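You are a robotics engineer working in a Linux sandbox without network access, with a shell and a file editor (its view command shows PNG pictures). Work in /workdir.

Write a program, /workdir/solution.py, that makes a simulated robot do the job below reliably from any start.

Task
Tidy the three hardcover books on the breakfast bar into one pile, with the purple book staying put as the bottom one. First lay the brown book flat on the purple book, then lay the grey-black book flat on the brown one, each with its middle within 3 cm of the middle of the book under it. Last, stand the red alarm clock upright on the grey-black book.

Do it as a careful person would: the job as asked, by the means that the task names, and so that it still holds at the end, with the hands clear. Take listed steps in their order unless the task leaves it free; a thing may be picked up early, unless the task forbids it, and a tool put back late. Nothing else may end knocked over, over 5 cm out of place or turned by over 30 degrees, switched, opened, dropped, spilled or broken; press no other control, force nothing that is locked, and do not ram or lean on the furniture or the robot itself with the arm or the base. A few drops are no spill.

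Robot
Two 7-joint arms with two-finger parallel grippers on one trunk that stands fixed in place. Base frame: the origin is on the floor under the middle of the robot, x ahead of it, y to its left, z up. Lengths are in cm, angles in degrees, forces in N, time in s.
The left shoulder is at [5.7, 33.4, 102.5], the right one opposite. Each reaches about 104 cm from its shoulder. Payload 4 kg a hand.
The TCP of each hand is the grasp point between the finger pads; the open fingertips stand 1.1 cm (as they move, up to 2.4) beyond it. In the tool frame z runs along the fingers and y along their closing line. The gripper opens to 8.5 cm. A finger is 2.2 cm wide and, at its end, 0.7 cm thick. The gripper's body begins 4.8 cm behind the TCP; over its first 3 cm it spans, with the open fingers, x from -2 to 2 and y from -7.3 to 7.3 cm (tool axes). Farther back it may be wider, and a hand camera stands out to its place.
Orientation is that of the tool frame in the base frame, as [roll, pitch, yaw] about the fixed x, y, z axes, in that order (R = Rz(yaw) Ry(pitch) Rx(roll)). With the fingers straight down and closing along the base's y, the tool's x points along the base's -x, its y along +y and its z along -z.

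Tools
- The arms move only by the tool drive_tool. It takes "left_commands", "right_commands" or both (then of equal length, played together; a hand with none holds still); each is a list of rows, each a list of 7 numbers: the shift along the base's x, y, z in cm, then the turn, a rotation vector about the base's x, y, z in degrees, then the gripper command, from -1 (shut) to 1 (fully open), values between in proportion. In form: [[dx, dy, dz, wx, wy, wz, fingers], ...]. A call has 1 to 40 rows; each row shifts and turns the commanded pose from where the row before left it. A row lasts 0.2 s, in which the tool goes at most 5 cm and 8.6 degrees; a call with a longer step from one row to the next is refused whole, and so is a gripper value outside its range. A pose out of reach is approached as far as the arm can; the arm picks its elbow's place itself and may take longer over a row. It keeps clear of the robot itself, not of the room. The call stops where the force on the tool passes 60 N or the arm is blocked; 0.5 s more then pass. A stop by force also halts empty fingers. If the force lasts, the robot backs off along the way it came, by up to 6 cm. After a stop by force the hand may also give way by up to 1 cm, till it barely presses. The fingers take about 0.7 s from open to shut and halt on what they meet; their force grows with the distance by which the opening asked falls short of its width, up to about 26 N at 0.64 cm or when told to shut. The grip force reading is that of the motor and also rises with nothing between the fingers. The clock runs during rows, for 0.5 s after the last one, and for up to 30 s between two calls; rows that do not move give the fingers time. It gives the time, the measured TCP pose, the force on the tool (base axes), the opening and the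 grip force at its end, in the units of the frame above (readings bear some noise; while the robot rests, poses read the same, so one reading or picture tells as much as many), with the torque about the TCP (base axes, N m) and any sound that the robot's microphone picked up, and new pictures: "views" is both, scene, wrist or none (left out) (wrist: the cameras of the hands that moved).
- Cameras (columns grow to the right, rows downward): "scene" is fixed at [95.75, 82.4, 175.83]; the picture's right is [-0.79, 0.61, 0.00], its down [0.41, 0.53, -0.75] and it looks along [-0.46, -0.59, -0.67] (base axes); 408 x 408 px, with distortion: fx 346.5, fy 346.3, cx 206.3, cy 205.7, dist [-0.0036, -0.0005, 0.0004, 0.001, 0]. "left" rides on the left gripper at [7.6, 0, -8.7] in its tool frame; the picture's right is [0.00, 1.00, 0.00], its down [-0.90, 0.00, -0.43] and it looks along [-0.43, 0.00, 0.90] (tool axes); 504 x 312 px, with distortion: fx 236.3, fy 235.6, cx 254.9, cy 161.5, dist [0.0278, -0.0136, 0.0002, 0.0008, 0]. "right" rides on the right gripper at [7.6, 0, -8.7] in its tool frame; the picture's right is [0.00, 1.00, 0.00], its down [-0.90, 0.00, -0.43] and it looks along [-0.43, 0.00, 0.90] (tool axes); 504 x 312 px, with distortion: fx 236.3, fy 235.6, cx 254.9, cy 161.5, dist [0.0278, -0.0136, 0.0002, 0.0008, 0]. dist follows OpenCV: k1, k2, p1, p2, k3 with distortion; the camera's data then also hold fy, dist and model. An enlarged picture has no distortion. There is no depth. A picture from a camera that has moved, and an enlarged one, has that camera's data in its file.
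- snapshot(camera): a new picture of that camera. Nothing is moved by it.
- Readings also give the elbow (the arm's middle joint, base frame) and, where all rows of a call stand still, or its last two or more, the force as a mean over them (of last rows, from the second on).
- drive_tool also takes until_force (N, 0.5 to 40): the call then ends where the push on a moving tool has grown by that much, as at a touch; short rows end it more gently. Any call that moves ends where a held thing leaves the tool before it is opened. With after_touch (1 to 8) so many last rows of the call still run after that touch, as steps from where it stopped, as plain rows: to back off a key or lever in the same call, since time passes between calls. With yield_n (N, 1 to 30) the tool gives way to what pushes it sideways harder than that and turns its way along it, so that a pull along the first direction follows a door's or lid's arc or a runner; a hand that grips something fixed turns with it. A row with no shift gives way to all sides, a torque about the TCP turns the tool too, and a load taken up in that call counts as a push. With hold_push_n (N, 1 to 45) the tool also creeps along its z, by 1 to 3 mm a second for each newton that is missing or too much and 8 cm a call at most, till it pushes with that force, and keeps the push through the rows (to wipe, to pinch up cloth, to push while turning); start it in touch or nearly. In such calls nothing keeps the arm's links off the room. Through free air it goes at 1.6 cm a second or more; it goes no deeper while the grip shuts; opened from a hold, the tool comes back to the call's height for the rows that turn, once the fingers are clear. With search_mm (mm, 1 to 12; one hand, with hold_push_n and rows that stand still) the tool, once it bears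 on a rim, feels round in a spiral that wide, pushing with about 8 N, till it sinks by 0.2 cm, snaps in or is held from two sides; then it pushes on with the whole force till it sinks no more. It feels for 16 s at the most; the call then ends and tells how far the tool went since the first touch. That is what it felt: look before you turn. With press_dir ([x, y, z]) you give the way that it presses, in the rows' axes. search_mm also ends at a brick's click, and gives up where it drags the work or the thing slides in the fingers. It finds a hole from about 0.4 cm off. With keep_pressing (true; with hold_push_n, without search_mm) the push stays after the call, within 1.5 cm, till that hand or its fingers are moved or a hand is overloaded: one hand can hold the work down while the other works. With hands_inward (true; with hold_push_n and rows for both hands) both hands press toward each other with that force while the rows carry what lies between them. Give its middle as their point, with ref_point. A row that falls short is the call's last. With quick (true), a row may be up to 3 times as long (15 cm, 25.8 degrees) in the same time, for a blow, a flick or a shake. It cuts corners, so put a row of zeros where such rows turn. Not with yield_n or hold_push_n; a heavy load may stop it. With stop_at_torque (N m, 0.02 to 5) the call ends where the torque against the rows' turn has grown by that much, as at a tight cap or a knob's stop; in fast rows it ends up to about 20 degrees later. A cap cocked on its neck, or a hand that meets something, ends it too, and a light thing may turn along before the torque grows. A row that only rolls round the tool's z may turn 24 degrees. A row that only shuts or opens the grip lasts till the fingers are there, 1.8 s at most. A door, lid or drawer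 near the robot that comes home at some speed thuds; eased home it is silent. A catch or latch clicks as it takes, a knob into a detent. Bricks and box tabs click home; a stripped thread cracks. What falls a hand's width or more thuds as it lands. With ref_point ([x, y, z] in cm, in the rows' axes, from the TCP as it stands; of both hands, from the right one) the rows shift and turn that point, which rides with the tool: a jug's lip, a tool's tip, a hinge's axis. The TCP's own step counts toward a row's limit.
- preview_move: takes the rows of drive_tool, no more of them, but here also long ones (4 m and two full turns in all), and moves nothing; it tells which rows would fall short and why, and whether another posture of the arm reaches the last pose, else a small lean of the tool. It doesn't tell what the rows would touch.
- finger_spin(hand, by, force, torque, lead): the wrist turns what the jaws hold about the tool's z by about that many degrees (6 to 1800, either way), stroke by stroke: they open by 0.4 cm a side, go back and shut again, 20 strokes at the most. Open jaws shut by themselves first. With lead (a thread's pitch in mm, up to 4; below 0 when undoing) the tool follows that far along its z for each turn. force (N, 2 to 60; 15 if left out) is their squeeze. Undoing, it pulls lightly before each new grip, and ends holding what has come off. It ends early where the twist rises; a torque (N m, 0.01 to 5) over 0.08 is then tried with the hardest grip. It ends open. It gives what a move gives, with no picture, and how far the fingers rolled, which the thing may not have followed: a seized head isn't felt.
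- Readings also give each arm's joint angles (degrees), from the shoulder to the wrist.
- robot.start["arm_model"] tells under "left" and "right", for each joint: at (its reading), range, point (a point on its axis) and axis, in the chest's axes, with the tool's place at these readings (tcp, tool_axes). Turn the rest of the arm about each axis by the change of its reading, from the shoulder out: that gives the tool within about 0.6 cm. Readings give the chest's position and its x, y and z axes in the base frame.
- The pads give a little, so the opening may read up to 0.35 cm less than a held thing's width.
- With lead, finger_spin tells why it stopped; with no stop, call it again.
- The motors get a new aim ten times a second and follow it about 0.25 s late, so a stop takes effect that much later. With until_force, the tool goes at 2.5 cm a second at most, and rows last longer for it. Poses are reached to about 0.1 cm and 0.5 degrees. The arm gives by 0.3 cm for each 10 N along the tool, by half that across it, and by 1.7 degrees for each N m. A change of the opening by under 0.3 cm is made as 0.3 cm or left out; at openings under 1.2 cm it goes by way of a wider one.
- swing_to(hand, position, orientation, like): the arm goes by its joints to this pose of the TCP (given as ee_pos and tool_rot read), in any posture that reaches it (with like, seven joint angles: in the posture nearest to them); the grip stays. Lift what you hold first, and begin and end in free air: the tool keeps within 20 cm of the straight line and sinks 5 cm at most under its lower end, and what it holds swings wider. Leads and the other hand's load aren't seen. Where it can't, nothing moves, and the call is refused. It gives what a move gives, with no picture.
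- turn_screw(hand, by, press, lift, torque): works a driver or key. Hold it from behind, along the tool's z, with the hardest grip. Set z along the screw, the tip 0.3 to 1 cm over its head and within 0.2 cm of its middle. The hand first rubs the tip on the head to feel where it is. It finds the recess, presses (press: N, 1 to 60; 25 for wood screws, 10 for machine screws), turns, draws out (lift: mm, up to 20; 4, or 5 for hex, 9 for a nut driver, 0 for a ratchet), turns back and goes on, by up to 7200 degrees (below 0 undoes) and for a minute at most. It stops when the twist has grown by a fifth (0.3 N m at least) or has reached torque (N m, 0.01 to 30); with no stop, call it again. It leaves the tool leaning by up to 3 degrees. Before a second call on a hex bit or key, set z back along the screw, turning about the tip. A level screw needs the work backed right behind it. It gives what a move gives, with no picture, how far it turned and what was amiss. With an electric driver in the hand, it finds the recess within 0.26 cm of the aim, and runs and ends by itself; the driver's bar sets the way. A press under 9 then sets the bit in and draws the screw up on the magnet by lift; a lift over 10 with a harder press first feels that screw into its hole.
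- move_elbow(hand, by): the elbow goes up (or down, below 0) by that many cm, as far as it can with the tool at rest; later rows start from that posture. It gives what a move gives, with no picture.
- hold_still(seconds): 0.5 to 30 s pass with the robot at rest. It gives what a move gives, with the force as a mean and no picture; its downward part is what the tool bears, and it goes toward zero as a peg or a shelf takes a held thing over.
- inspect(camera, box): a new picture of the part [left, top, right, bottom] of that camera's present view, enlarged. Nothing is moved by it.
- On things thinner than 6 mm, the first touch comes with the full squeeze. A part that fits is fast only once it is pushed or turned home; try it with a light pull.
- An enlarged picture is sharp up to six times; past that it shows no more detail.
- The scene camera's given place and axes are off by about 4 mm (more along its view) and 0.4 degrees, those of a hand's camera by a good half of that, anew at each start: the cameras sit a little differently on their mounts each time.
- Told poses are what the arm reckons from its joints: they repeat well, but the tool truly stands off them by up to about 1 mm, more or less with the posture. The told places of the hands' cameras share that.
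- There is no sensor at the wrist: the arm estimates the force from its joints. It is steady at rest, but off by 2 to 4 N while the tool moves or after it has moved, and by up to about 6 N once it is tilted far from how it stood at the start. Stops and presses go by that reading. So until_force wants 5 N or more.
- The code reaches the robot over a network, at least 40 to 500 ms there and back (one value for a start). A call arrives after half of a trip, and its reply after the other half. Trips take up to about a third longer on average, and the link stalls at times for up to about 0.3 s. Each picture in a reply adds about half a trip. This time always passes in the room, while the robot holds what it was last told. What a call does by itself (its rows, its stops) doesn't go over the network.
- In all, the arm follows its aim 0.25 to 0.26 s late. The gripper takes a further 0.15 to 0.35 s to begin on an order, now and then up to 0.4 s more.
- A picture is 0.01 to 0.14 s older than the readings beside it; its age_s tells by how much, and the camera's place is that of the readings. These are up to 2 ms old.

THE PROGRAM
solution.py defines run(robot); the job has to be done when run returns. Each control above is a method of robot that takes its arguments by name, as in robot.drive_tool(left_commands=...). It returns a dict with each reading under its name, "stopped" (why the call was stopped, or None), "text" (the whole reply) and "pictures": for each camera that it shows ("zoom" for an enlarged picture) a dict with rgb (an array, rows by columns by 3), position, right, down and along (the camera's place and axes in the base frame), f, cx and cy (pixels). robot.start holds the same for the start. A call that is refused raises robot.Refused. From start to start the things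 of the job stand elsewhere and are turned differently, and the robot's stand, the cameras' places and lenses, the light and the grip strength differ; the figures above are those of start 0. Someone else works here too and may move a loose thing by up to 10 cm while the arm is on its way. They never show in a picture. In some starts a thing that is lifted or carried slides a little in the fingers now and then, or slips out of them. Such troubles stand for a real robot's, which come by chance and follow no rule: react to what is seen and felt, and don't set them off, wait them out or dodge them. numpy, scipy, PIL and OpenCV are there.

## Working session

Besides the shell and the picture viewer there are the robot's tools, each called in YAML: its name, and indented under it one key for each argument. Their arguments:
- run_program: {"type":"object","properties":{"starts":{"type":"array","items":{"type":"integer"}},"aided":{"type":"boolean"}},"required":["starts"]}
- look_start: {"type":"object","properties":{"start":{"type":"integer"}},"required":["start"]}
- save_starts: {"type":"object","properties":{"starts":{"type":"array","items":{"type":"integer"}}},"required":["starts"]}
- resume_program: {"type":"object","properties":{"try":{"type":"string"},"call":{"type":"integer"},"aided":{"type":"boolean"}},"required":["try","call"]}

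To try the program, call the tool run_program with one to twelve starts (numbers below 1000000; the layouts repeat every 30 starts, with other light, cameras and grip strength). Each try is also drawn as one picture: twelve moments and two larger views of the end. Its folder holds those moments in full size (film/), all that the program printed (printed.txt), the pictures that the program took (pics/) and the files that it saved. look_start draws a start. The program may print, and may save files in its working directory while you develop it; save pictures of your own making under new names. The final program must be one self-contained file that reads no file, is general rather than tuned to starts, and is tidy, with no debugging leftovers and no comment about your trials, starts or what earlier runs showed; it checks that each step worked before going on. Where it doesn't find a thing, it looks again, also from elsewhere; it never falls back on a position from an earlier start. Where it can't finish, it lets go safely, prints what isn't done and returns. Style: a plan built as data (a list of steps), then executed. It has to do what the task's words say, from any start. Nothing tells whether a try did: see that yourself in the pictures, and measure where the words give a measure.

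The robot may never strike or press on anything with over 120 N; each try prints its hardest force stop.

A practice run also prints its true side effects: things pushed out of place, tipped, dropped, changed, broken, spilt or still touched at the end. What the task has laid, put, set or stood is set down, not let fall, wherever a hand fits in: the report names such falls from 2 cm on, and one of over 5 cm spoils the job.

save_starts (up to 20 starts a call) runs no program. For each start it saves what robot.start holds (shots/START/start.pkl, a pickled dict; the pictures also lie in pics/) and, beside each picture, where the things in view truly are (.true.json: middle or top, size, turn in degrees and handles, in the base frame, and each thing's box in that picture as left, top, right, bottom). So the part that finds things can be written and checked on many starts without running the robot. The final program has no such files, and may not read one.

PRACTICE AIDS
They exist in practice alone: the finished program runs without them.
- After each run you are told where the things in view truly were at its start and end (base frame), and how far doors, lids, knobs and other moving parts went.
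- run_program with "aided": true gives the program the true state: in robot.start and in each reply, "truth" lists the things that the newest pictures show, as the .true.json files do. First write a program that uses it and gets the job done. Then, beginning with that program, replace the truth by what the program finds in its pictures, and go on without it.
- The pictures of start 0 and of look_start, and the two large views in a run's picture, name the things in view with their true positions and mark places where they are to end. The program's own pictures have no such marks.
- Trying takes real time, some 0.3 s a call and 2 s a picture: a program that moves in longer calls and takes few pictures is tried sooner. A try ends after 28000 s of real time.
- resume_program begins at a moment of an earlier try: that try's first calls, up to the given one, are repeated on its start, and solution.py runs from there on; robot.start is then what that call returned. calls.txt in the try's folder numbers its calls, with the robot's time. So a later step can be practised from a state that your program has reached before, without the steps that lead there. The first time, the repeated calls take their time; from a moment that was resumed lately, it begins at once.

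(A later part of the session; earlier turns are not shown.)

```bash
cd /workdir; sed -n 12,130p runs/029_start49/log.txt | cut -c1-250
```

```text
9 t=21.4 survey>views_from>take_posts right n=1 p=[63.88, -12.24, 124.04] r=[-179.7, -29.9, 0.0] F=[2.1, -1.2, 1.9] gap=8.51 q=[19, 25, -15, 46, 21, 83, -28] 
10 snap left ['survey', 'views_from', 'view'] 
11 snap right ['survey', 'views_from', 'view'] 
      clock True [89.55 -2.04 91.5 ] [166.67   0.69   1.  ] err (array([ 0.75, -0.44,  0.1 ]), 2)
      book grey-black True [ 71.56 -22.02  94.7 ] [-0.  0.  0.] err [ 0.56 -0.02  0.  ]
      book brown True [72.45 34.55 94.9 ] [-0.  0.  0.] err [0.65 0.05 0.  ]
      book purple True [72.21  7.74 94.4 ] [0.1 0.  0. ] err [ 0.71  0.14 -0.05]
## Next: lay the brown book on the purple book
12 t=24.1 lay_book>move left n=1 p=[63.85, 23.77, 124.01] r=[179.9, -30.0, 0.4] F=[0.2, 1.0, 0.3] gap=8.51 q=[8, 18, -7, 56, 10, 76, -14] 
13 t=28.5 lay_book>take_book>move right n=15 p=[57.08, 29.6, 93.33] r=[90.2, -0.1, 119.8] F=[1.3, -5.2, 2.1] gap=5.85 q=[68, 64, 9, 87, 141, 62, -79] 
14 snap left ['lay_book', 'take_book', 'view'] 
      book brown True [72.44 34.53 94.9 ] [-0.1  0.   0. ] err [0.64 0.03 0.  ]
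15 t=29.5 lay_book>take_book>move right n=1 p=[60.46, 31.58, 93.28] r=[90.2, -0.1, 119.8] F=[-0.5, -2.8, 0.5] gap=5.85 q=[66, 67, 9, 79, 141, 57, -76] 
16 snap left ['lay_book', 'take_book', 'view'] TRUTH brown=[76.3, 34.5, 93.2] yaw-96.0 tilt90 z[91.5, 94.9]
      book brown True [75.32 34.53 94.9 ] [-4.4  0.   0. ] err [-0.98  0.03  0.  ]
## Trouble: the brown book has been moved
17 t=31.5 stand_back right n=2 p=[57.01, 29.67, 93.25] r=[90.2, -0.1, 119.8] F=[0.8, -5.4, 3.0] gap=5.85 q=[68, 64, 9, 87, 141, 62, -79] 
18 t=35.2 stand_back right n=15 p=[63.87, -12.31, 124.1] r=[-179.5, -30.1, -0.2] F=[1.6, -1.0, 4.0] gap=5.85 q=[20, 25, -11, 47, 19, 82, -28] 
19 t=36.2 survey>views_from>take_posts left n=2 p=[63.85, 27.72, 124.04] r=[179.9, -30.0, -0.2] F=[-0.4, 0.1, -0.1] gap=8.51 q=[2, 17, -7, 58, 6, 75, -8] 
19 t=36.2 survey>views_from>take_posts right n=2 p=[63.82, -12.29, 123.9] r=[179.7, -30.2, 0.3] F=[0.9, 0.1, 0.7] gap=8.51 q=[21, 25, -11, 47, 19, 82, -28] 
20 snap left ['survey', 'views_from', 'view'] TRUTH brown=[80.7, 34.6, 93.2] yaw-32.0 tilt90 z[91.5, 94.9]
21 snap right ['survey', 'views_from', 'view'] 
      clock True [89.54 -2.02 91.5 ] [166.39   0.69   1.  ] err (array([ 0.74, -0.42,  0.1 ]), 1)
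      book grey-black True [ 71.53 -21.99  94.7 ] [-0.1  0.   0. ] err [0.53 0.01 0.  ]
      book brown True [81.28 34.7  94.9 ] [-15.   0.   0.] err [0.58 0.1  0.  ]
      book purple True [72.18  7.76 94.4 ] [0.3 0.  0. ] err [ 0.68  0.16 -0.05]
## Next: lay the brown book on the purple book
22 t=39.3 lay_book>slide_book>move right n=3 p=[63.92, -22.23, 124.02] r=[-157.8, -28.0, -10.7] F=[0.5, -2.2, 2.3] gap=8.51 q=[-8, 17, -16, 61, -10, 70, -10] 
23 t=41.5 lay_book>slide_book>move left n=7 p=[84.86, 31.7, 109.03] r=[180.0, -34.7, -0.1] F=[0.8, 0.2, -0.4] gap=0.0 q=[-1, 46, -6, 40, 6, 60, -3] 
24 t=42.7 lay_book>slide_book>move left n=3 p=[90.65, 31.61, 101.24] r=[180.0, -35.0, -0.1] F=[0.5, 0.6, 1.3] gap=0.0 q=[0, 58, -5, 30, 6, 58, -3] 
25 t=45.5 lay_book>slide_book>feel left n=11 p=[90.62, 31.66, 95.79] r=[-180.0, -34.8, -0.1] F=[0.5, -0.9, 1.5] gap=0.0 q=[0, 58, -5, 38, 6, 49, -3] 
26 t=50.7 lay_book>slide_book>feel left n=23 p=[79.98, 31.63, 96.84] r=[-179.9, -36.1, -0.3] F=[6.3, -0.5, 7.5] gap=0.0 q=[-1, 40, -4, 74, 7, 30, -6] 
27 t=52.9 lay_book>slide_book>feel left n=8 p=[79.98, 31.63, 96.84] r=[-179.9, -36.0, -0.2] F=[6.4, -0.5, 7.6] gap=0.0 q=[-1, 40, -4, 74, 7, 30, -6] 
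28 t=53.7 lay_book>slide_book>move left n=1 p=[80.41, 31.59, 96.25] r=[-179.9, -35.2, -0.2] F=[1.3, -0.3, 4.6] gap=0.0 q=[-1, 42, -4, 72, 6, 31, -6] 
29 t=54.7 lay_book>slide_book>move left n=2 p=[80.27, 31.7, 99.96] r=[-180.0, -34.8, -0.1] F=[-0.9, 0.9, -0.4] gap=0.0 q=[-1, 40, -5, 68, 6, 38, -5] 
30 t=56.9 lay_book>slide_book>move left n=8 p=[80.29, 31.71, 99.93] r=[-180.0, -34.8, -0.1] F=[-0.9, 0.8, -0.5] gap=0.0 q=[-1, 40, -5, 68, 6, 38, -5] 
## Trouble: the left hand did not get where it was sent
31 t=58.9 stand_back left n=7 p=[75.75, 31.63, 109.42] r=[-180.0, -34.7, -0.1] F=[1.2, 0.1, -1.3] gap=0.0 q=[-2, 30, -5, 68, 5, 48, -4] 
32 t=60.5 survey>views_from>take_posts left n=5 p=[63.81, 27.86, 123.97] r=[-179.7, -30.2, -0.2] F=[0.1, 0.7, -0.5] gap=8.51 q=[4, 17, -6, 58, 6, 75, -8] 
32 t=60.5 survey>views_from>take_posts right n=5 p=[63.76, -12.24, 123.98] r=[180.0, -30.3, -0.4] F=[0.4, -1.7, 0.3] gap=8.51 q=[21, 24, -11, 48, 20, 82, -28] 
33 snap left ['survey', 'views_from', 'view'] TRUTH brown=[73.2, 35.3, 93.2] yaw-34.0 tilt90 z[91.5, 94.9]
34 snap right ['survey', 'views_from', 'view'] 
      clock True [89.58 -2.08 91.5 ] [166.09   0.69   1.  ] err (array([ 0.78, -0.48,  0.1 ]), 1)
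      book grey-black True [ 71.56 -22.03  94.7 ] [-0.3  0.   0. ] err [ 0.56 -0.03  0.  ]
      book brown True [73.75 35.39 94.9 ] [-17.8   0.    0. ] err [0.55 0.09 0.  ]
      book purple True [72.21  7.63 94.4 ] [0.1 0.  0. ] err [ 0.71  0.03 -0.05]
## Next: lay the brown book on the purple book
35 t=62.8 lay_book>slide_book>move right n=3 p=[63.78, -22.4, 124.01] r=[-156.8, -28.3, -11.5] F=[-0.7, -1.8, 1.7] gap=8.51 q=[-9, 16, -16, 63, -11, 69, -10] 
36 t=64.7 lay_book>slide_book>move left n=6 p=[80.42, 35.43, 109.18] r=[-179.8, -35.0, -0.3] F=[-0.2, 0.3, -1.0] gap=8.51 q=[-6, 37, -7, 56, 4, 52, 0] 
37 t=66.0 lay_book>slide_book>move left n=3 p=[86.16, 35.44, 100.92] r=[-179.8, -35.0, -0.3] F=[-0.5, 0.8, -0.8] gap=8.51 q=[-5, 48, -6, 50, 5, 47, 0] 
38 t=69.2 lay_book>slide_book>feel left n=13 p=[86.14, 35.43, 94.85] r=[-179.8, -35.1, -0.3] F=[0.4, 0.6, -0.9] gap=8.51 q=[-5, 50, -6, 57, 5, 38, 0] 
39 t=72.2 lay_book>slide_book>feel left n=12 p=[80.6, 35.51, 95.38] r=[-179.3, -35.6, -0.9] F=[4.0, 1.3, 3.6] gap=8.51 q=[-6, 42, -6, 73, 5, 30, 0] 
40 t=73.0 lay_book>slide_book>move left n=1 p=[81.06, 35.48, 94.81] r=[-179.7, -35.0, -0.4] F=[1.4, 0.3, 1.4] gap=8.51 q=[-6, 43, -6, 71, 5, 31, 0] 
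41 t=74.0 lay_book>slide_book>move left n=2 p=[81.07, 35.43, 100.98] r=[-179.8, -35.0, -0.3] F=[0.2, 0.3, 0.2] gap=8.51 q=[-6, 40, -6, 65, 4, 40, 0] 
42 t=75.8 stand_back left n=6 p=[76.48, 35.48, 110.57] r=[-179.8, -35.0, -0.3] F=[-0.2, 1.6, -1.7] gap=8.51 q=[-6, 31, -7, 64, 3, 50, 1] 
43 t=78.4 survey>views_from>take_posts left n=6 p=[63.88, 27.62, 123.95] r=[179.8, -30.1, -0.1] F=[-0.3, 0.4, 1.0] gap=8.51 q=[3, 17, -7, 58, 6, 75, -8] 
43 t=78.4 survey>views_from>take_posts right n=6 p=[63.91, -12.42, 123.96] r=[-179.8, -29.9, -0.5] F=[1.3, -1.5, 1.0] gap=8.51 q=[20, 25, -11, 47, 19, 82, -28] 
44 snap left ['survey', 'views_from', 'view'] TRUTH brown=[71.0, 34.9, 93.2] yaw-23.0 tilt90 z[91.5, 94.9]
45 snap right ['survey', 'views_from', 'view'] 
      clock True [89.53 -2.02 91.5 ] [165.71   0.69   1.  ] err (array([ 0.73, -0.42,  0.1 ]), 1)
      book grey-black True [ 71.57 -22.04  94.7 ] [-0.4  0.   0. ] err [ 0.57 -0.04  0.  ]
      book brown True [71.6  35.03 94.9 ] [-11.3   0.    0. ] err [0.6  0.13 0.  ]
      book purple True [72.2   7.75 94.4 ] [-0.  0.  0.] err [ 0.7   0.15 -0.05]
## Next: lay the brown book on the purple book
46 t=80.2 lay_book>move left n=1 p=[63.87, 24.03, 123.92] r=[179.9, -30.1, 0.0] F=[0.4, 1.2, 0.8] gap=8.51 q=[8, 18, -7, 57, 9, 76, -13] 
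47 t=84.5 lay_book>take_book>move right n=15 p=[56.5, 33.3, 93.32] r=[90.1, 0.0, 108.6] F=[1.0, -4.7, 1.2] gap=5.85 q=[75, 70, 11, 69, 115, 59, -59] 
48 snap left ['lay_book', 'take_book', 'view'] 
      book brown True [71.62 34.98 94.9 ] [-11.2   0.    0. ] err [0.62 0.08 0.  ]
49 t=86.3 lay_book>take_book>move right n=1 p=[60.17, 34.5, 93.21] r=[90.1, 0.0, 108.6] F=[2.7, -3.5, 2.4] gap=5.85 q=[72, 73, 11, 62, 115, 56, -56] 
50 snap left ['lay_book', 'take_book', 'view'] 
      book brown True [71.63 34.98 94.9 ] [-11.2   0.    0. ] err [0.63 0.08 0.  ]
51 t=89.9 take_book>bear_on>feel right n=14 p=[63.94, 35.78, 93.2] r=[90.1, 0.0, 108.5] F=[0.3, -3.2, -0.1] gap=5.85 q=[68, 76, 12, 52, 113, 51, -51] 
52 t=91.9 lay_book>take_book>open_to right n=4 p=[63.91, 35.81, 93.22] r=[90.1, 0.0, 109.0] F=[-0.3, -3.8, 0.8] gap=3.34 q=[68, 76, 12, 53, 114, 51, -52] 
53 t=92.9 lay_book>take_book>move right n=2 p=[62.58, 35.75, 93.24] r=[90.1, -0.1, 108.8] F=[1.7, -6.1, -0.1] gap=3.34 q=[70, 75, 12, 55, 114, 52, -52] 
54 t=94.7 lay_book>take_book>open_to right n=4 p=[62.56, 35.77, 93.4] r=[90.2, -0.1, 108.8] F=[1.0, -3.6, 0.0] gap=5.85 q=[70, 75, 11, 55, 114, 52, -52] 
55 snap left ['lay_book', 'take_book', 'view'] TRUTH brown=[69.7, 34.8, 93.2] yaw-26.0 tilt90 z[91.5, 94.9]
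      book brown True [70.29 34.89 94.9 ] [-11.6   0.    0. ] err [0.59 0.09 0.  ]
56 t=96.5 take_book>bear_on>feel right n=5 p=[63.95, 35.86, 93.28] r=[90.1, -0.1, 108.2] F=[0.2, -4.1, -0.5] gap=5.85 q=[68, 76, 11, 52, 113, 52, -50] 
57 t=98.5 lay_book>take_book>open_to right n=4 p=[63.9, 35.87, 93.23] r=[90.2, -0.1, 108.2] F=[0.4, -4.3, 0.3] gap=3.34 q=[68, 76, 11, 52, 113, 52, -50] 
58 t=99.3 bring_book>carry>move right n=1 p=[63.86, 35.82, 93.47] r=[91.0, -0.4, 108.3] F=[1.0, -4.8, -6.7] gap=3.34 q=[68, 75, 11, 53, 112, 51, -50] 
59 t=100.3 bring_book>carry>move right n=2 p=[63.92, 33.79, 93.7] r=[91.3, 0.0, 108.4] F=[0.9, -2.5, -7.1] gap=3.34 q=[68, 73, 12, 59, 115, 51, -54] 
60 t=102.5 bring_book>carry>move right n=8 p=[63.91, 33.83, 93.75] r=[91.1, 0.0, 108.5] F=[1.3, -2.4, -6.4] gap=3.34 q=[68, 73, 12, 59, 115, 51, -55] 
## Trouble: the right hand did not get where it was sent
61 t=104.9 set_down>bear_on>feel right n=40 p=[63.93, 33.92, 93.23] r=[90.2, -0.1, 108.4] F=[2.1, -3.8, -1.7] gap=3.34 q=[69, 74, 12, 58, 116, 52, -56] STOP  the force on the tool changed by as much as 
62 t=106.2 set_down>bear_on>feel right n=3 p=[63.93, 33.92, 93.23] r=[90.1, -0.1, 108.4] F=[1.6, -4.5, -0.9] gap=3.34 q=[69, 74, 12, 58, 116, 52, -56] STOP  the force on the tool changed by as much as 
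63 t=107.0 stand_back>set_down>bear_on right n=1 p=[63.92, 33.91, 93.23] r=[90.1, -0.1, 108.5] F=[2.1, -3.6, -1.2] gap=3.34 q=[69, 74, 12, 58, 116, 52, -56] 
64 t=108.8 stand_back>open_to right n=4 p=[63.91, 33.91, 93.22] r=[90.1, -0.1, 108.5] F=[2.2, -2.9, 1.0] gap=4.83 q=[69, 74, 12, 58, 116, 52, -56] 
65 t=110.2 stand_back right n=4 p=[56.78, 31.44, 93.4] r=[90.1, -0.1, 108.5] F=[1.3, -4.8, 1.5] gap=4.83 q=[75, 68, 12, 74, 117, 60, -63] 
66 t=114.0 stand_back right n=15 p=[63.78, -12.13, 123.99] r=[179.0, -30.1, -0.2] F=[1.3, -1.6, 1.8] gap=4.83 q=[22, 25, -9, 46, 19, 83, -28] 
67 t=116.1 survey>views_from>take_posts left n=1 p=[63.8, 27.79, 124.08] r=[179.9, -30.1, 0.0] F=[-0.8, 1.1, -1.0] gap=8.51 q=[3, 17, -6, 58, 6, 75, -8] 
67 t=116.1 survey>views_from>take_posts right n=1 p=[63.92, -12.24, 124.01] r=[179.8, -29.9, 0.0] F=[1.3, -2.0, 1.9] gap=8.51 q=[21, 25, -10, 46, 18, 82, -27] 
68 snap left ['survey', 'views_from', 'view'] TRUTH brown=[69.7, 32.9, 93.2] yaw-25.0 tilt90 z[91.5, 94.9]
69 snap right ['survey', 'views_from', 'view'] 
      clock True [89.55 -2.05 91.5 ] [166.41   0.7    1.  ] err (array([ 0.75, -0.45,  0.1 ]), 1)
      book grey-black True [ 71.55 -22.02  94.7 ] [-0.2  0.   0. ] err [ 0.55 -0.02  0.  ]
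      book brown True [70.26 33.01 94.9 ] [-11.4   0.    0. ] err [0.56 0.11 0.  ]
      book purple True [72.19  7.74 94.4 ] [0.2 0.  0. ] err [ 0.69  0.14 -0.05]
## Next: lay the brown book on the purple book
70 t=118.0 lay_book>move left n=2 p=[63.79, 23.0, 124.09] r=[-180.0, -30.1, 0.1] F=[1.2, 1.0, 0.6] gap=8.51 q=[9, 18, -7, 56, 10, 76, -15] 
71 t=122.4 lay_book>take_book>move right n=15 p=[56.3, 31.32, 93.28] r=[90.1, 0.1, 108.2] F=[1.1, -3.9, 0.5] gap=5.85 q=[75, 68, 12, 74, 116, 60, -63] 
72 snap left ['lay_book', 'take_book', 'view'] 
      book brown True [70.24 32.94 94.9 ] [-11.4   0.    0. ] err [0.54 0.04 0.  ]
73 t=124.1 lay_book>take_book>move right n=1 p=[60.03, 32.66, 93.24] r=[90.0, 0.1, 108.4] F=[0.0, -3.4, 1.2] gap=5.85 q=[72, 71, 12, 67, 117, 56, -60] 
74 snap left ['lay_book', 'take_book', 'view'] 
      book brown True [70.26 32.96 94.9 ] [-11.4   0.    0. ] err [0.56 0.06 0.  ]
75 t=127.8 take_book>bear_on>feel right n=14 p=[63.77, 33.9, 93.15] r=[90.0, 0.1, 108.3] F=[-0.5, -4.8, -0.6] gap=5.85 q=[69, 74, 13, 58, 116, 52, -56] 
76 t=129.8 lay_book>take_book>open_to right n=4 p=[63.75, 33.87, 93.22] r=[90.0, 0.1, 108.4] F=[-1.2, -2.8, -0.7] gap=3.34 q=[69, 74, 13, 58, 116, 52, -56] 
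77 t=130.5 bring_book>carry>move right n=1 p=[63.79, 33.77, 93.59] r=[91.0, -0.2, 108.3] F=[0.2, -4.0, -6.8] gap=3.34 q=[69, 73, 12, 59, 115, 52, -55] 
78 t=131.3 bring_book>carry>move right n=1 p=[63.78, 33.75, 93.58] r=[91.0, 0.2, 108.4] F=[1.2, -2.8, -7.9] gap=3.34 q=[69, 73, 12, 59, 115, 52, -55] 
79 t=133.5 bring_book>carry>move right n=8 p=[63.79, 33.75, 93.57] r=[91.1, 0.3, 108.4] F=[0.6, -4.5, -8.4] gap=3.34 q=[69, 73, 12, 59, 115, 51, -55] 
## Trouble: the right hand did not get where it was sent
80 t=136.1 set_down>bear_on>feel right n=40 p=[63.8, 33.91, 93.21] r=[90.0, 0.0, 108.3] F=[1.2, -3.1, 0.6] gap=3.34 q=[69, 74, 13, 58, 116, 52, -56] STOP  the force on the tool changed by as much as 
81 t=137.3 set_down>bear_on>feel right n=3 p=[63.78, 33.91, 93.17] r=[89.4, 0.2, 108.3] F=[-1.2, -5.0, 6.7] gap=3.34 q=[69, 74, 13, 58, 116, 53, -56] 
82 t=138.1 stand_back>set_down>bear_on right n=1 p=[63.79, 33.91, 93.2] r=[89.9, 0.0, 108.3] F=[1.5, -4.1, 1.6] gap=3.34 q=[69, 74, 13, 58, 116, 52, -56] 
83 t=139.9 stand_back>open_to right n=4 p=[63.8, 33.87, 93.16] r=[89.9, 0.0, 108.3] F=[0.8, -4.2, -0.1] gap=4.83 q=[69, 74, 13, 58, 116, 52, -56] 
84 t=141.3 stand_back right n=4 p=[56.79, 31.52, 93.31] r=[90.0, 0.0, 108.6] F=[1.3, -3.5, 0.8] gap=4.83 q=[75, 69, 12, 73, 117, 60, -63] 
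85 t=145.0 stand_back right n=15 p=[63.84, -12.18, 123.95] r=[179.4, -30.1, -0.4] F=[0.3, -2.2, 2.4] gap=4.83 q=[22, 25, -9, 46, 19, 82, -28] 
86 t=146.2 survey>views_from>take_posts left n=2 p=[63.8, 27.81, 123.97] r=[179.9, -30.2, 0.1] F=[-0.2, -0.7, 0.0] gap=8.51 q=[3, 17, -6, 58, 6, 75, -8] 
86 t=146.2 survey>views_from>take_posts right n=2 p=[63.89, -12.18, 123.99] r=[179.6, -29.7, 0.0] F=[1.0, -2.5, 1.8] gap=8.51 q=[22, 25, -9, 46, 18, 83, -27] 
```

```bash
cd /workdir; grep -n "^##" runs/029_start67/log.txt; awk '/Next: stand the alarm/{f=1} f' runs/029_start67/log.txt | head -60 | cut -c1-250
```

```text
19:## Next: lay the brown book on the purple book
36:## Trouble: the brown book has slipped in the fingers
51:## Next: lay the brown book on the purple book
59:## Trouble: the brown book has been moved
70:## Next: lay the brown book on the purple book
87:## Next: lay the brown book on the purple book
127:## Next: centre the brown book on the purple book
144:## Next: lay the grey-black book on the brown book
184:## Next: centre the grey-black book on the brown book
201:## Next: stand the alarm clock on the grey-black book
239:## Next: turn the alarm clock's handle toward a hand
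240:## Trouble: the clock has fallen over
249:## Next: turn the alarm clock's handle toward a hand
250:## Trouble: the clock has fallen over
259:## Next: turn the alarm clock's handle toward a hand
260:## Trouble: the clock has fallen over
269:## Next: turn the alarm clock's handle toward a hand
270:## Trouble: the clock has fallen over
279:## Not done: turn the alarm clock's handle toward a hand
280:## Not done: stand the alarm clock on the grey-black book
## Next: stand the alarm clock on the grey-black book
135 t=224.9 stand_clock>move right n=3 p=[53.34, -27.69, 124.12] r=[-157.1, -27.9, -11.1] F=[-0.7, 2.1, -0.2] gap=8.52 q=[2, 1, 10, 80, -23, 71, 4] 
136 t=227.6 stand_clock>hook_clock>move left n=9 p=[72.86, 33.56, 115.5] r=[179.8, -50.1, -64.2] F=[0.5, -0.9, -2.4] gap=8.52 q=[-34, 50, -46, 39, -14, 82, 71] 
137 snap left ['stand_clock', 'hook_clock', 'view'] 
      clock True [77.26 24.11 91.5 ] [24.72  0.79  1.  ] err (array([-0.34,  0.21,  0.1 ]), -1)
138 t=231.0 stand_clock>hook_clock>move left n=12 p=[71.57, 33.97, 110.59] r=[-107.8, 0.0, -150.5] F=[2.0, 0.3, -4.0] gap=1.8 q=[-57, 67, -80, 69, -3, 52, 166] 
139 snap left ['stand_clock', 'hook_clock', 'view'] 
      clock True [76.74 24.19 91.5 ] [34.21  0.88  1.  ] err (array([-0.86,  0.29,  0.1 ]), 8)
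      clock True [77.08 24.09 91.5 ] [26.5   0.82  1.  ] err (array([-0.52,  0.19,  0.1 ]), 0)
140 t=232.6 stand_clock>hook_clock>move left n=2 p=[75.17, 27.35, 108.11] r=[-107.9, -0.2, -150.4] F=[1.2, -0.7, -3.4] gap=1.8 q=[-49, 70, -80, 70, 2, 44, 163] 
141 snap left ['stand_clock', 'hook_clock', 'view'] 
      clock True [76.97 24.03 91.5 ] [31.71  0.92  1.  ] err (array([-0.63,  0.13,  0.1 ]), 6)
      clock True [77.06 24.07 91.5 ] [29.19  0.85  1.  ] err (array([-0.54,  0.17,  0.1 ]), 3)
142 t=234.1 stand_clock>hook_clock>move left n=1 p=[75.42, 26.98, 107.95] r=[-107.9, -0.1, -150.3] F=[1.4, -0.2, -1.9] gap=1.8 q=[-48, 70, -80, 70, 2, 44, 162] 
143 t=235.6 hook_clock>take_handle>move left n=4 p=[76.99, 24.0, 106.8] r=[-108.0, -0.1, -150.3] F=[2.6, -0.6, -2.1] gap=1.8 q=[-45, 70, -79, 69, 3, 41, 162] 
144 t=237.6 hook_clock>take_handle>open_to left n=4 p=[77.04, 24.01, 106.93] r=[-107.9, 0.1, -150.3] F=[3.4, -0.8, 0.7] gap=0.4 q=[-45, 70, -79, 69, 3, 41, 162] 
145 t=239.8 stand_clock>move left n=8 p=[77.05, 24.04, 117.84] r=[-108.0, -0.1, -150.3] F=[1.5, 1.3, -7.2] gap=0.4 q=[-42, 62, -80, 58, 1, 51, 154] 
146 t=244.1 stand_clock>move left n=18 p=[61.2, 2.8, 117.81] r=[-108.1, -0.1, -149.8] F=[1.4, 0.9, -5.1] gap=0.36 q=[-40, 44, -83, 99, -3, 11, 140] 
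147 snap right ['stand_clock', 'view'] TRUTH clock=[61.6, 2.0, 110.0] yaw29.0 tilt1 z[102.2, 117.8]
      book grey-black True [ 61.52   2.04 101.  ] [1.4 0.  0. ] err [-0.18 -0.16  0.  ]
148 t=246.5 set_down>bear_on>feel left n=9 p=[61.16, 2.74, 116.52] r=[-107.7, 0.0, -149.8] F=[1.0, 0.2, -2.2] gap=0.36 q=[-40, 46, -83, 101, -2, 9, 141] STOP  the force on the tool changed by as much as 
149 t=247.7 set_down>bear_on>feel left n=3 p=[61.2, 2.72, 116.51] r=[-107.7, 0.0, -149.8] F=[0.9, 0.0, -1.1] gap=0.36 q=[-40, 46, -83, 101, -2, 9, 141] STOP  the force on the tool changed by as much as 
150 t=248.6 stand_clock>set_down>bear_on left n=1 p=[61.15, 2.79, 116.52] r=[-107.7, 0.0, -149.8] F=[1.8, -0.4, -1.6] gap=0.36 q=[-40, 46, -83, 101, -2, 9, 141] 
151 t=249.8 stand_clock>move left n=3 p=[61.68, 1.85, 116.44] r=[-107.8, -0.1, -149.8] F=[0.6, 2.3, -2.3] gap=0.36 q=[-38, 46, -82, 100, -2, 8, 140] 
152 t=251.6 stand_clock>unhook_clock>open_to left n=4 p=[61.69, 1.86, 116.34] r=[-107.8, 0.0, -149.8] F=[1.6, 1.3, -2.6] gap=1.8 q=[-38, 46, -82, 100, -2, 8, 140] 
153 t=253.7 stand_clock>unhook_clock>move left n=7 p=[59.46, 5.51, 117.47] r=[-107.8, 0.0, -149.8] F=[2.3, -0.7, -3.7] gap=1.8 q=[-47, 46, -88, 103, -1, 11, 140] 
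154 snap left ['stand_clock', 'unhook_clock', 'view'] TRUTH clock=[61.7, 1.5, 108.6] yaw29.0 tilt4 z[100.7, 116.4]
      clock True [ 61.14   1.82 101.  ] [27.13  0.9   1.  ] err (array([-0.56,  0.32,  0.1 ]), -2)
155 t=255.9 stand_back left n=6 p=[55.74, 12.14, 122.96] r=[-107.9, 0.0, -149.8] F=[1.5, 0.3, -3.4] gap=1.8 q=[-63, 44, -99, 102, -4, 23, 140] 
156 t=264.0 views_from>take_posts>swing left n=0 p=[41.33, 30.23, 127.1] r=[-179.9, -30.0, 0.1] F=[2.4, -0.8, -1.0] gap=1.8 q=[4, -13, -3, 84, 3, 80, -6] 
157 t=265.5 survey>views_from>take_posts left n=4 p=[53.42, 22.14, 123.99] r=[179.7, -29.8, 0.2] F=[-1.6, 0.6, 0.4] gap=8.52 q=[8, 4, -11, 74, 10, 74, -20] 
157 t=265.5 survey>views_from>take_posts right n=4 p=[53.37, -17.71, 124.02] r=[-179.8, -30.2, -0.1] F=[1.7, -0.8, 1.2] gap=8.52 q=[27, 6, 2, 72, 12, 74, -26] 
158 snap left ['survey', 'views_from', 'view'] TRUTH clock=[56.8, 10.9, 103.7] yaw27.0 tilt90 z[101.0, 106.5]
159 snap right ['survey', 'views_from', 'view'] 
      clock True [ 57.58   9.67 101.  ] [30.64  0.58  0.  ] err (array([ 0.78, -1.23,  5.  ]), 4)
      book grey-black True [ 61.58   2.11 101.  ] [0.3 0.  0. ] err [-0.02 -0.09  0.  ]
      book brown True [61.67  2.26 97.8 ] [0.6 0.  0. ] err [-0.13 -0.24  0.  ]
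      book purple True [61.73  2.26 94.4 ] [0.5 0.  0. ] err [ 0.23 -0.24 -0.05]
## Next: turn the alarm clock's handle toward a hand
## Trouble: the clock has fallen over
160 t=267.6 survey>views_from>take_posts left n=1 p=[53.31, 22.41, 123.99] r=[179.9, -30.3, 0.0] F=[-0.9, 0.9, -0.2] gap=8.52 q=[8, 4, -11, 75, 11, 73, -20] 
160 t=267.6 survey>views_from>take_posts right n=1 p=[53.37, -17.75, 124.01] r=[179.9, -29.7, 0.1] F=[0.5, 0.2, 0.5] gap=8.52 q=[27, 6, 2, 72, 12, 75, -25] 
161 snap left ['survey', 'views_from', 'view'] 
162 snap right ['survey', 'views_from', 'view'] 
      clock True [ 57.24   9.37 101.  ] [95.55  0.7   0.  ] err (array([ 0.44, -1.53,  5.  ]), 69)
      book grey-black True [ 61.71   2.07 101.  ] [0. 0. 0.] err [ 0.11 -0.13  0.  ]
      book brown True [61.67  2.26 97.8 ] [0.6 0.  0. ] err [-0.13 -0.24  0.  ]
      book purple True [61.73  2.26 94.4 ] [0.5 0.  0. ] err [ 0.23 -0.24 -0.05]
## Next: turn the alarm clock's handle toward a hand
## Trouble: the clock has fallen over
163 t=269.4 survey>views_from>take_posts left n=1 p=[53.4, 22.3, 124.0] r=[-179.6, -30.1, -0.2] F=[-1.3, 1.3, -1.0] gap=8.52 q=[8, 4, -11, 74, 11, 73, -20] 
163 t=269.4 survey>views_from>take_posts right n=1 p=[53.37, -17.78, 124.05] r=[-179.8, -30.2, -0.1] F=[0.7, 0.8, -0.1] gap=8.52 q=[27, 6, 2, 72, 12, 74, -25] 
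164 snap left ['survey', 'views_from', 'view'] 
165 snap right ['survey', 'views_from', 'view'] 
      clock True [ 57.34   9.36 101.  ] [94.82  0.71  0.  ] err (array([ 0.54, -1.54,  5.  ]), 68)
      book grey-black True [ 61.72   2.13 101.  ] [-0.5  0.   0. ] err [ 0.12 -0.07  0.  ]
      book brown True [61.67  2.26 97.8 ] [0.6 0.  0. ] err [-0.13 -0.24  0.  ]
      book purple True [61.73  2.26 94.4 ] [0.5 0.  0. ] err [ 0.23 -0.24 -0.05]
## Next: turn the alarm clock's handle toward a hand
## Trouble: the clock has fallen over
```

View /workdir/runs/029_start67/film.png

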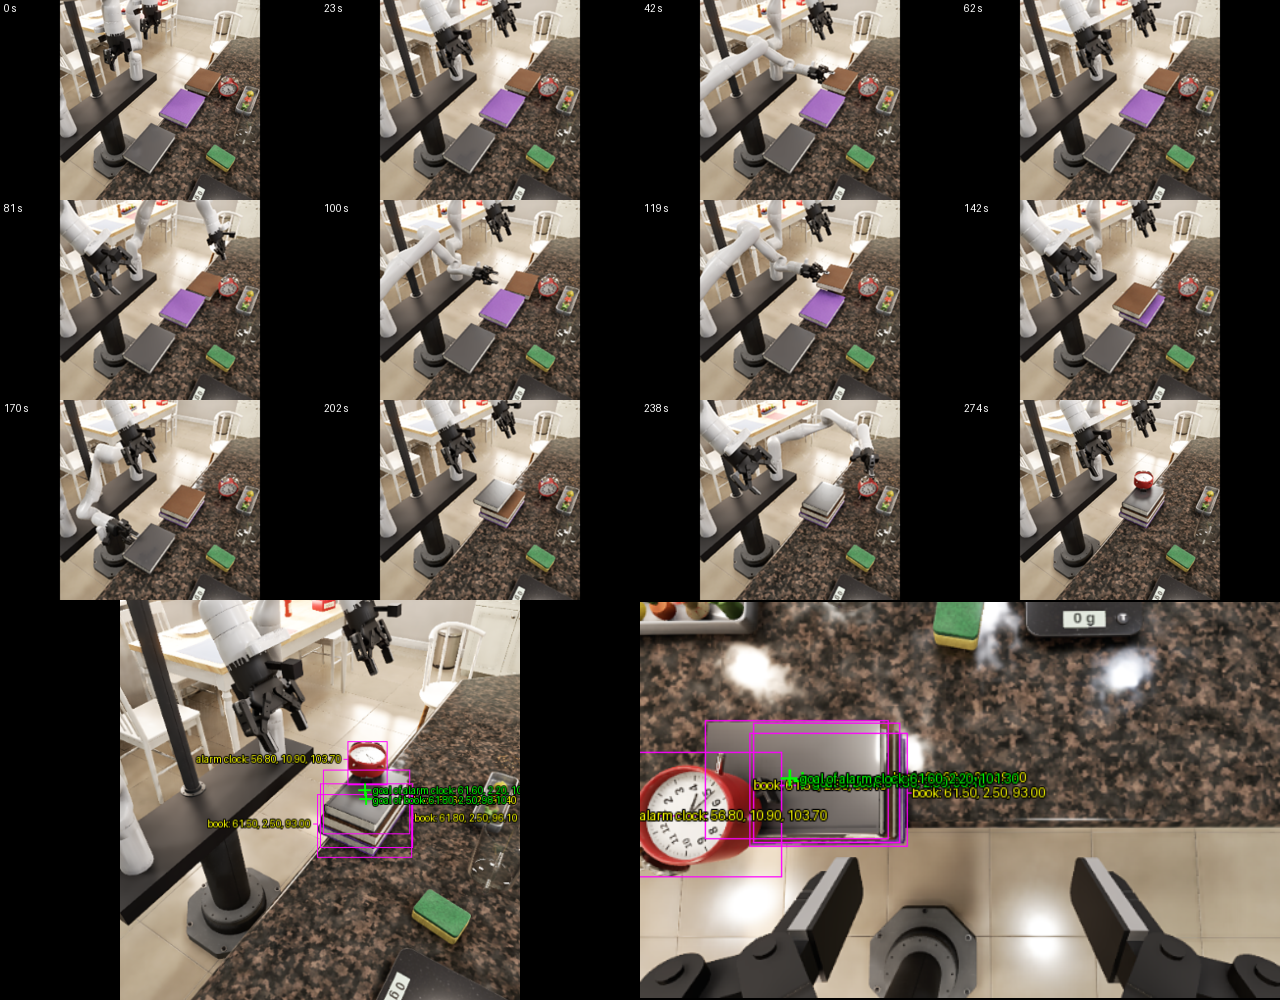

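```bash
cd /workdir; cat dev/kin.py | head -40; cat dev/tq.py; ls shots | head -30; grep -h "swing" runs/02[3789]*/log.txt | awk '$1>12' | cut -c1-170
```

```text
import numpy as np, pickle
from scipy.spatial.transform import Rotation as Rot
def skew(a): return np.array([[0,-a[2],a[1]],[a[2],0,-a[0]],[-a[1],a[0],0]])
class Arm:
    def __init__(s,start,h):
        m=start['arm_model'][h]; C=np.array(start['chest axes'],float).T; c=np.array(start['chest position'])
        s.at=np.array(m['at']); s.lim=np.array(m['range'])
        s.P=np.array(m['point'])@C.T+c; s.A=np.array(m['axis'])@C.T; s.A/=np.linalg.norm(s.A,axis=1)[:,None]
        s.tcp=C@np.array(m['tcp'])+c; s.R=C@np.array(m['tool_axes']).T
        s.K=[skew(a) for a in s.A]
    def fk(s,q):
        R=np.eye(3);t=np.zeros(3);P=[];A=[]
        for i in range(7):
            P.append(R@s.P[i]+t);A.append(R@s.A[i])
            th=np.radians(q[i]-s.at[i]);K=s.K[i]
            Ri=np.eye(3)+np.sin(th)*K+(1-np.cos(th))*K@K
            t=t+R@(s.P[i]-Ri@s.P[i]);R=R@Ri
        return R@s.tcp+t,R@s.R,np.array(P),np.array(A)
    def ik(s,p,R,q0,it=60,center=0.0):
        q=np.array(q0,float); mid=s.lim.mean(1); half=(s.lim[:,1]-s.lim[:,0])/2
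        for k in range(it):
            t,T,P,A=s.fk(q)
            e=np.r_[p-t,30*Rot.from_matrix(R@T.T).as_rotvec()]
            J=np.vstack([np.cross(A,t-P).T,30*A.T])
            n=np.linalg.norm(e)
            if n>10:e*=10/n
            Ji=J.T@np.linalg.inv(J@J.T+1*np.eye(6))
            dq=np.degrees(Ji@e)
            if center and k<it-8:
                u=(q-mid)/half
                dq+=(np.eye(7)-Ji@J)@(-center*u**7)
            q=np.clip(q+dq,s.lim[:,0],s.lim[:,1])
            if n<0.02 and not center:break
        return q,n
    def margin(s,q): return np.minimum(q-s.lim[:,0],s.lim[:,1]-q)
def tool(az,el,roll=0):
    # az: heading, el: degrees below the horizon; roll 0: camera on top; -90: camera to the left
    a,e=np.radians([az,el]); z=np.array([np.cos(a)*np.cos(e),np.sin(a)*np.cos(e),-np.sin(e)])
    y=np.array([-np.sin(a),np.cos(a),0]); x=np.cross(y,z)
    return np.c_[x,y,z]@Rot.from_euler('z',roll+180,degrees=True).as_matrix()
import re,glob,pickle,sys,numpy as np
sys.path.insert(0,'dev')
from kin import *
S=pickle.load(open('shots/0/start.pkl','rb'))
ARM={h:Arm(S,h) for h in('left','right')}
def torque(h,q,load=7.0,ahead=6):
    a=ARM[h]; t,T,P,A=a.fk(q)
    sh,el,wr=P[1],P[3],P[5]
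    z=T[:,2]
    pts=[(1.16,sh+(el-sh)*0.24),(1.16,sh+(el-sh)*0.78),(0.93,el+(wr-el)*0.24),(0.68,el+(wr-el)*0.87),(0.68,wr+4.5*z),(0.5,wr+13.5*z),(1.0,t-9*z),(load/9.81,t+ahead*z)]
    tau=sum(np.cross((p-sh)/100,[0,0,-9.81*m]) for m,p in pts)
    return abs(tau@A[1]),np.linalg.norm((wr-sh)[:2]),np.linalg.norm((t-sh)[:2])
if __name__=='__main__':
  print(ARM['right'].fk([68,70,10,61,118,51,-53])[2])
  out=[]
  for f in sorted(glob.glob('runs/02*/log.txt')+glob.glob('runs/01*/log.txt')):
    L=open(f).read().split('\n'); prev=''
    for l in L:
        m=re.match(r'(\d+) t=\S+ (\S+) (left|right) n=(\d+) p=(\[.*?\]) r=(\[.*?\]) F=(\[.*?\]) gap=(\S+) q=(\[.*?\])(.*)',l)
        if not m: continue
        if 'carry' in m[2] and 'carry' not in prev and 'open_to' in prev:
            q=eval(m[9]); g=float(m[8])
            out.append((*np.round(torque(m[3],q,8 if g>3.27 else 6),1),f[5:-8],m[1],m[3],m[5],m[6],q,g,m[10][:30]))
        prev=m[2]
  for o in sorted(out)[::-1][:45]: print(*o)
0
1
10
11
12
13
14
15
16
17
18
19
2
3
4
5
6
7
8
9
108 t=190.2 views_from>take_posts>swing left n=0 p=[46.24, 35.67, 126.98] r=[179.9, -29.8, 0.1] F=[-2.7, -0.4, -0.5] gap=1.81 q=[5, -7, 9, 79, -1, 78, 4] 
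150 t=268.6 views_from>take_posts>swing left n=0 p=[41.17, 30.75, 127.01] r=[-179.8, -29.9, -0.1] F=[0.5, -1.8, 0.9] gap=1.82 q=[4, -13, -2, 84, 2, 80, -5] 
143 t=234.3 views_from>take_posts>swing left n=0 p=[46.33, 30.55, 127.01] r=[179.8, -30.1, -0.2] F=[0.4, 0.3, -1.1] gap=1.8 q=[9, -7, 3, 79, 3, 78, -5] 
110 t=192.0 views_from>take_posts>swing right n=0 p=[51.56, -30.42, 127.04] r=[179.8, -30.2, 0.0] F=[0.1, 0.0, -1.5] gap=8.51 q=[-17, 1, -22, 72, 3, 77, -5] 
127 t=222.7 views_from>take_posts>swing left n=0 p=[51.53, 25.63, 127.01] r=[-179.8, -30.1, -0.2] F=[0.9, 1.5, 1.1] gap=8.51 q=[2, 2, -13, 71, 8, 78, -14] 
149 t=264.3 views_from>take_posts>swing right n=0 p=[51.55, -30.34, 126.97] r=[-179.9, -29.9, 0.1] F=[-0.6, 0.9, -0.4] gap=1.79 q=[12, 0, 7, 73, 2, 77, -4] 
110 t=200.8 views_from>take_posts>swing left n=0 p=[46.29, 25.81, 126.97] r=[179.9, -29.9, 0.1] F=[0.8, 0.7, -0.2] gap=8.53 q=[16, -6, 0, 78, 8, 79, -16] 
109 t=183.2 views_from>take_posts>swing left n=0 p=[46.28, 35.93, 127.01] r=[-179.6, -29.9, -0.2] F=[-0.6, 3.0, -0.3] gap=1.8 q=[6, -7, 10, 79, -1, 78, 4] 
153 t=348.8 views_from>take_posts>swing left n=0 p=[51.34, 35.62, 126.99] r=[-179.7, -29.8, -0.1] F=[0.4, -0.2, -2.0] gap=8.53 q=[-13, 0, -8, 72, -2, 78, 5] 
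175 t=397.3 views_from>take_posts>swing right n=0 p=[51.36, -20.41, 126.98] r=[-180.0, -30.0, 0.0] F=[-0.1, -1.5, 0.0] gap=1.81 q=[6, 4, -19, 69, 14, 80, -24] 
103 t=184.9 views_from>take_posts>swing right n=0 p=[46.45, -25.17, 127.02] r=[-179.8, -29.9, 0.1] F=[0.0, -0.9, -0.6] gap=8.52 q=[17, -5, 0, 78, 8, 79, -16] 
125 t=224.9 views_from>take_posts>swing left n=0 p=[46.36, 30.9, 127.0] r=[-179.9, -29.9, -0.2] F=[0.3, -1.3, -0.7] gap=1.79 q=[6, -7, 1, 79, 3, 78, -4] 
108 t=199.5 views_from>take_posts>swing left n=0 p=[41.79, 25.71, 126.99] r=[179.9, -30.0, 0.0] F=[-0.5, -0.1, 1.2] gap=1.8 q=[13, -11, -4, 82, 8, 80, -17] 
108 t=186.7 views_from>take_posts>swing right n=0 p=[41.64, -20.19, 127.01] r=[179.8, -30.2, 0.2] F=[-0.3, 1.8, 0.6] gap=1.8 q=[17, -8, -12, 80, 13, 81, -28] 
111 t=205.4 views_from>take_posts>swing left n=0 p=[46.56, 35.6, 127.01] r=[180.0, -30.1, 0.1] F=[0.5, -1.3, -0.1] gap=8.51 q=[5, -7, 9, 79, -1, 78, 4] 
149 t=276.5 views_from>take_posts>swing left n=0 p=[46.55, 35.54, 126.99] r=[-179.8, -30.0, -0.1] F=[0.6, -1.1, 0.6] gap=8.51 q=[6, -7, 10, 79, -1, 78, 4] 
115 t=181.1 views_from>take_posts>swing left n=0 p=[46.24, 35.96, 127.03] r=[-179.9, -30.1, -0.4] F=[1.5, 3.1, 2.4] gap=1.8 q=[6, -7, 10, 80, -1, 78, 5] 
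118 t=256.9 views_from>take_posts>swing left n=0 p=[51.29, 35.61, 127.0] r=[179.8, -30.0, 0.4] F=[0.0, -2.6, 0.4] gap=8.53 q=[1, 0, 7, 73, -3, 77, 5] 
143 t=308.2 views_from>take_posts>swing right n=0 p=[51.35, -20.41, 127.07] r=[179.9, -30.0, 0.0] F=[1.2, 0.1, 0.4] gap=1.81 q=[19, 3, -4, 69, 12, 80, -22] 
137 t=227.4 views_from>take_posts>swing left n=0 p=[51.45, 35.85, 127.03] r=[-179.6, -30.1, -0.3] F=[1.4, -0.7, 1.0] gap=1.81 q=[-13, 0, -7, 73, -2, 77, 6] 
115 swing_to REFUSED it found no way there; nothing moved
138 t=254.5 views_from>take_posts>swing left n=0 p=[46.12, 35.56, 127.0] r=[179.8, -29.9, 0.3] F=[2.4, 1.0, 0.7] gap=8.49 q=[6, -7, 10, 80, -1, 78, 4] 
148 t=256.2 views_from>take_posts>swing left n=0 p=[41.03, 30.87, 127.05] r=[-179.9, -29.9, 0.0] F=[-1.5, -2.0, 0.3] gap=1.79 q=[4, -14, -1, 84, 2, 80, -5] 
129 t=248.5 views_from>take_posts>swing right n=0 p=[51.34, -31.04, 126.91] r=[-179.9, -30.0, 0.0] F=[-0.2, 0.5, 2.0] gap=1.8 q=[-4, 0, -7, 73, 2, 77, -3] 
126 t=265.9 views_from>take_posts>swing right n=0 p=[51.44, -20.56, 127.07] r=[180.0, -29.9, 0.2] F=[-0.9, 2.5, -0.3] gap=1.79 q=[5, 4, -19, 69, 13, 80, -23] 
182 t=311.1 views_from>take_posts>swing right n=0 p=[46.13, -30.31, 126.95] r=[-179.7, -30.0, 0.1] F=[-1.5, 1.6, -1.1] gap=8.52 q=[8, -7, 2, 80, 3, 78, -6] 
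134 t=220.4 views_from>take_posts>swing left n=0 p=[41.15, 30.48, 127.05] r=[-179.9, -29.9, 0.0] F=[3.3, -0.3, 2.1] gap=1.8 q=[5, -13, -2, 84, 3, 80, -6] 
129 t=236.5 views_from>take_posts>swing right n=0 p=[46.24, -20.52, 126.95] r=[-180.0, -29.9, 0.0] F=[0.9, 0.8, -0.9] gap=8.51 q=[10, -3, -15, 75, 12, 80, -24] 
154 t=285.9 views_from>take_posts>swing left n=0 p=[46.22, 35.59, 127.04] r=[-180.0, -29.9, -0.1] F=[-1.5, 1.9, -0.2] gap=1.79 q=[5, -7, 9, 79, -1, 78, 4] 
127 t=220.6 views_from>take_posts>swing right n=0 p=[46.83, -25.51, 126.95] r=[-179.9, -29.9, 0.1] F=[-0.2, -0.3, -1.3] gap=8.49 q=[21, -5, 4, 78, 8, 79, -16] 
152 t=261.0 views_from>take_posts>swing left n=0 p=[46.8, 30.48, 126.99] r=[-180.0, -29.9, 0.0] F=[0.3, -0.5, -0.8] gap=1.79 q=[6, -6, 1, 78, 3, 78, -6] 
93 t=154.9 views_from>take_posts>swing left n=0 p=[46.21, 35.93, 127.01] r=[179.9, -30.1, -0.1] F=[2.2, -2.3, 2.0] gap=8.53 q=[3, -7, 8, 80, -2, 78, 6] 
113 t=191.9 views_from>take_posts>swing left n=0 p=[41.28, 31.15, 127.0] r=[-179.9, -30.0, -0.1] F=[1.2, -1.2, 0.7] gap=1.8 q=[-6, -13, -7, 84, -1, 79, -1] 
105 t=191.4 views_from>take_posts>swing right n=0 p=[46.44, -25.62, 127.02] r=[-179.7, -29.9, 0.0] F=[-0.7, 0.9, -0.7] gap=8.52 q=[-3, -5, -16, 77, 5, 78, -13] 
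130 t=238.1 views_from>take_posts>swing left n=0 p=[46.32, 30.37, 126.97] r=[-179.9, -29.8, -0.2] F=[-1.9, -0.9, 2.2] gap=1.8 q=[10, -7, 4, 79, 4, 78, -6] 
107 t=176.7 views_from>take_posts>swing left n=0 p=[51.41, 25.54, 126.92] r=[-179.7, -30.1, -0.3] F=[-3.0, -0.7, 2.9] gap=8.5 q=[7, 1, -7, 72, 8, 78, -14] 
132 t=220.4 views_from>take_posts>swing right n=0 p=[51.4, -30.42, 127.02] r=[179.8, -30.2, 0.0] F=[1.7, -2.4, -0.9] gap=1.79 q=[10, 0, 5, 73, 3, 77, -5] 
117 t=193.9 views_from>take_posts>swing left n=0 p=[46.25, 25.77, 126.93] r=[179.9, -30.2, 0.0] F=[1.2, 0.3, 0.7] gap=8.52 q=[17, -6, 1, 79, 8, 78, -16] 
115 t=218.7 views_from>take_posts>swing left n=0 p=[46.26, 35.58, 127.06] r=[179.9, -29.8, 0.0] F=[0.8, -0.8, 2.1] gap=1.8 q=[3, -7, 8, 79, -2, 78, 5] 
109 t=184.8 views_from>take_posts>swing left n=0 p=[52.07, 35.42, 127.02] r=[180.0, -30.1, -0.1] F=[-1.2, 1.0, -1.0] gap=8.47 q=[-8, 1, -3, 72, -2, 77, 5] 
134 t=224.8 views_from>take_posts>swing right n=0 p=[52.11, -20.6, 127.04] r=[180.0, -30.1, -0.1] F=[-0.4, -1.1, 0.9] gap=1.79 q=[15, 4, -8, 68, 12, 79, -22] 
126 t=201.1 views_from>take_posts>swing left n=0 p=[51.25, 35.48, 126.95] r=[-179.9, -30.0, -0.1] F=[0.1, 1.7, -0.8] gap=1.79 q=[4, 0, 9, 74, -2, 77, 5] 
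115 t=214.1 views_from>take_posts>swing left n=0 p=[46.27, 30.47, 126.94] r=[-179.8, -29.9, 0.1] F=[-0.1, -1.2, -0.5] gap=8.52 q=[14, -7, 7, 79, 5, 78, -7] 
242 t=435.6 views_from>take_posts>swing right n=0 p=[47.24, -25.61, 126.94] r=[-179.9, -29.9, -0.2] F=[-1.4, 0.8, -2.1] gap=8.52 q=[9, -4, -6, 77, 7, 78, -15] 
267 t=480.9 views_from>take_posts>swing left n=0 p=[47.17, 30.42, 127.01] r=[180.0, -30.0, 0.0] F=[1.8, -1.2, 0.5] gap=1.8 q=[9, -6, 3, 78, 3, 78, -6] 
128 t=254.0 views_from>take_posts>swing left n=0 p=[46.54, 35.85, 126.97] r=[179.8, -30.2, 0.2] F=[-2.8, 0.8, 1.7] gap=8.49 q=[2, -7, 8, 79, -2, 77, 5] 
139 swing_to REFUSED it found no way there; nothing moved
164 t=314.2 views_from>take_posts>swing left n=0 p=[46.48, 30.48, 127.04] r=[-179.9, -29.8, 0.1] F=[2.1, -2.6, -0.5] gap=1.8 q=[10, -7, 4, 79, 4, 78, -6] 
167 t=331.0 views_from>take_posts>swing right n=0 p=[46.61, -25.6, 127.01] r=[-179.8, -30.1, 0.1] F=[0.0, -0.6, -1.1] gap=8.52 q=[9, -5, -6, 78, 7, 78, -14] 
113 t=202.8 views_from>take_posts>swing left n=0 p=[41.08, 25.66, 127.01] r=[179.8, -30.1, 0.2] F=[-1.7, 0.0, 0.1] gap=1.81 q=[14, -12, -4, 83, 8, 80, -18] 
113 t=212.3 views_from>take_posts>swing right n=0 p=[41.46, -20.54, 126.98] r=[179.8, -30.2, 0.1] F=[-0.7, -1.3, -2.4] gap=1.8 q=[17, -9, -12, 80, 12, 81, -27] 
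129 t=238.7 views_from>take_posts>swing left n=0 p=[46.24, 35.87, 127.02] r=[180.0, -30.1, 0.1] F=[1.3, -0.5, -0.5] gap=8.51 q=[5, -7, 9, 80, -1, 78, 5] 
156 t=284.6 views_from>take_posts>swing left n=0 p=[46.26, 35.91, 126.98] r=[180.0, -30.1, 0.1] F=[1.4, -2.2, 0.1] gap=8.51 q=[9, -8, 13, 80, 0, 78, 4] 
156 t=264.0 views_from>take_posts>swing left n=0 p=[41.33, 30.23, 127.1] r=[-179.9, -30.0, 0.1] F=[2.4, -0.8, -1.0] gap=1.8 q=[4, -13, -3, 84, 3, 80, -6] 
93 t=152.3 views_from>take_posts>swing right n=0 p=[51.61, -30.17, 127.03] r=[179.7, -30.1, 0.3] F=[-0.2, -0.7, -0.9] gap=8.53 q=[-17, 1, -23, 72, 3, 77, -5] 
132 t=215.5 views_from>take_posts>swing right n=0 p=[51.59, -30.21, 127.05] r=[180.0, -30.1, 0.1] F=[1.0, -0.8, -0.1] gap=1.8 q=[-5, 0, -10, 72, 3, 77, -5] 
139 t=230.4 views_from>take_posts>swing right n=0 p=[51.56, -20.27, 127.07] r=[179.8, -29.8, 0.2] F=[-1.1, 1.4, 2.4] gap=1.79 q=[7, 4, -18, 68, 14, 80, -23] 
117 t=230.6 views_from>take_posts>swing right n=0 p=[46.22, -30.38, 126.95] r=[179.9, -30.0, 0.0] F=[0.8, 0.4, -0.6] gap=8.52 q=[8, -7, 1, 79, 4, 78, -6] 
113 t=218.3 views_from>take_posts>swing left n=0 p=[41.43, 30.71, 127.01] r=[179.7, -30.1, -0.1] F=[-0.3, -2.0, 0.1] gap=1.8 q=[3, -13, -2, 84, 2, 79, -5] 
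115 t=219.8 views_from>take_posts>swing left n=0 p=[46.49, 35.76, 127.05] r=[179.9, -30.0, -0.1] F=[-0.6, -0.2, 1.7] gap=1.79 q=[3, -7, 8, 79, -2, 78, 5] 
```

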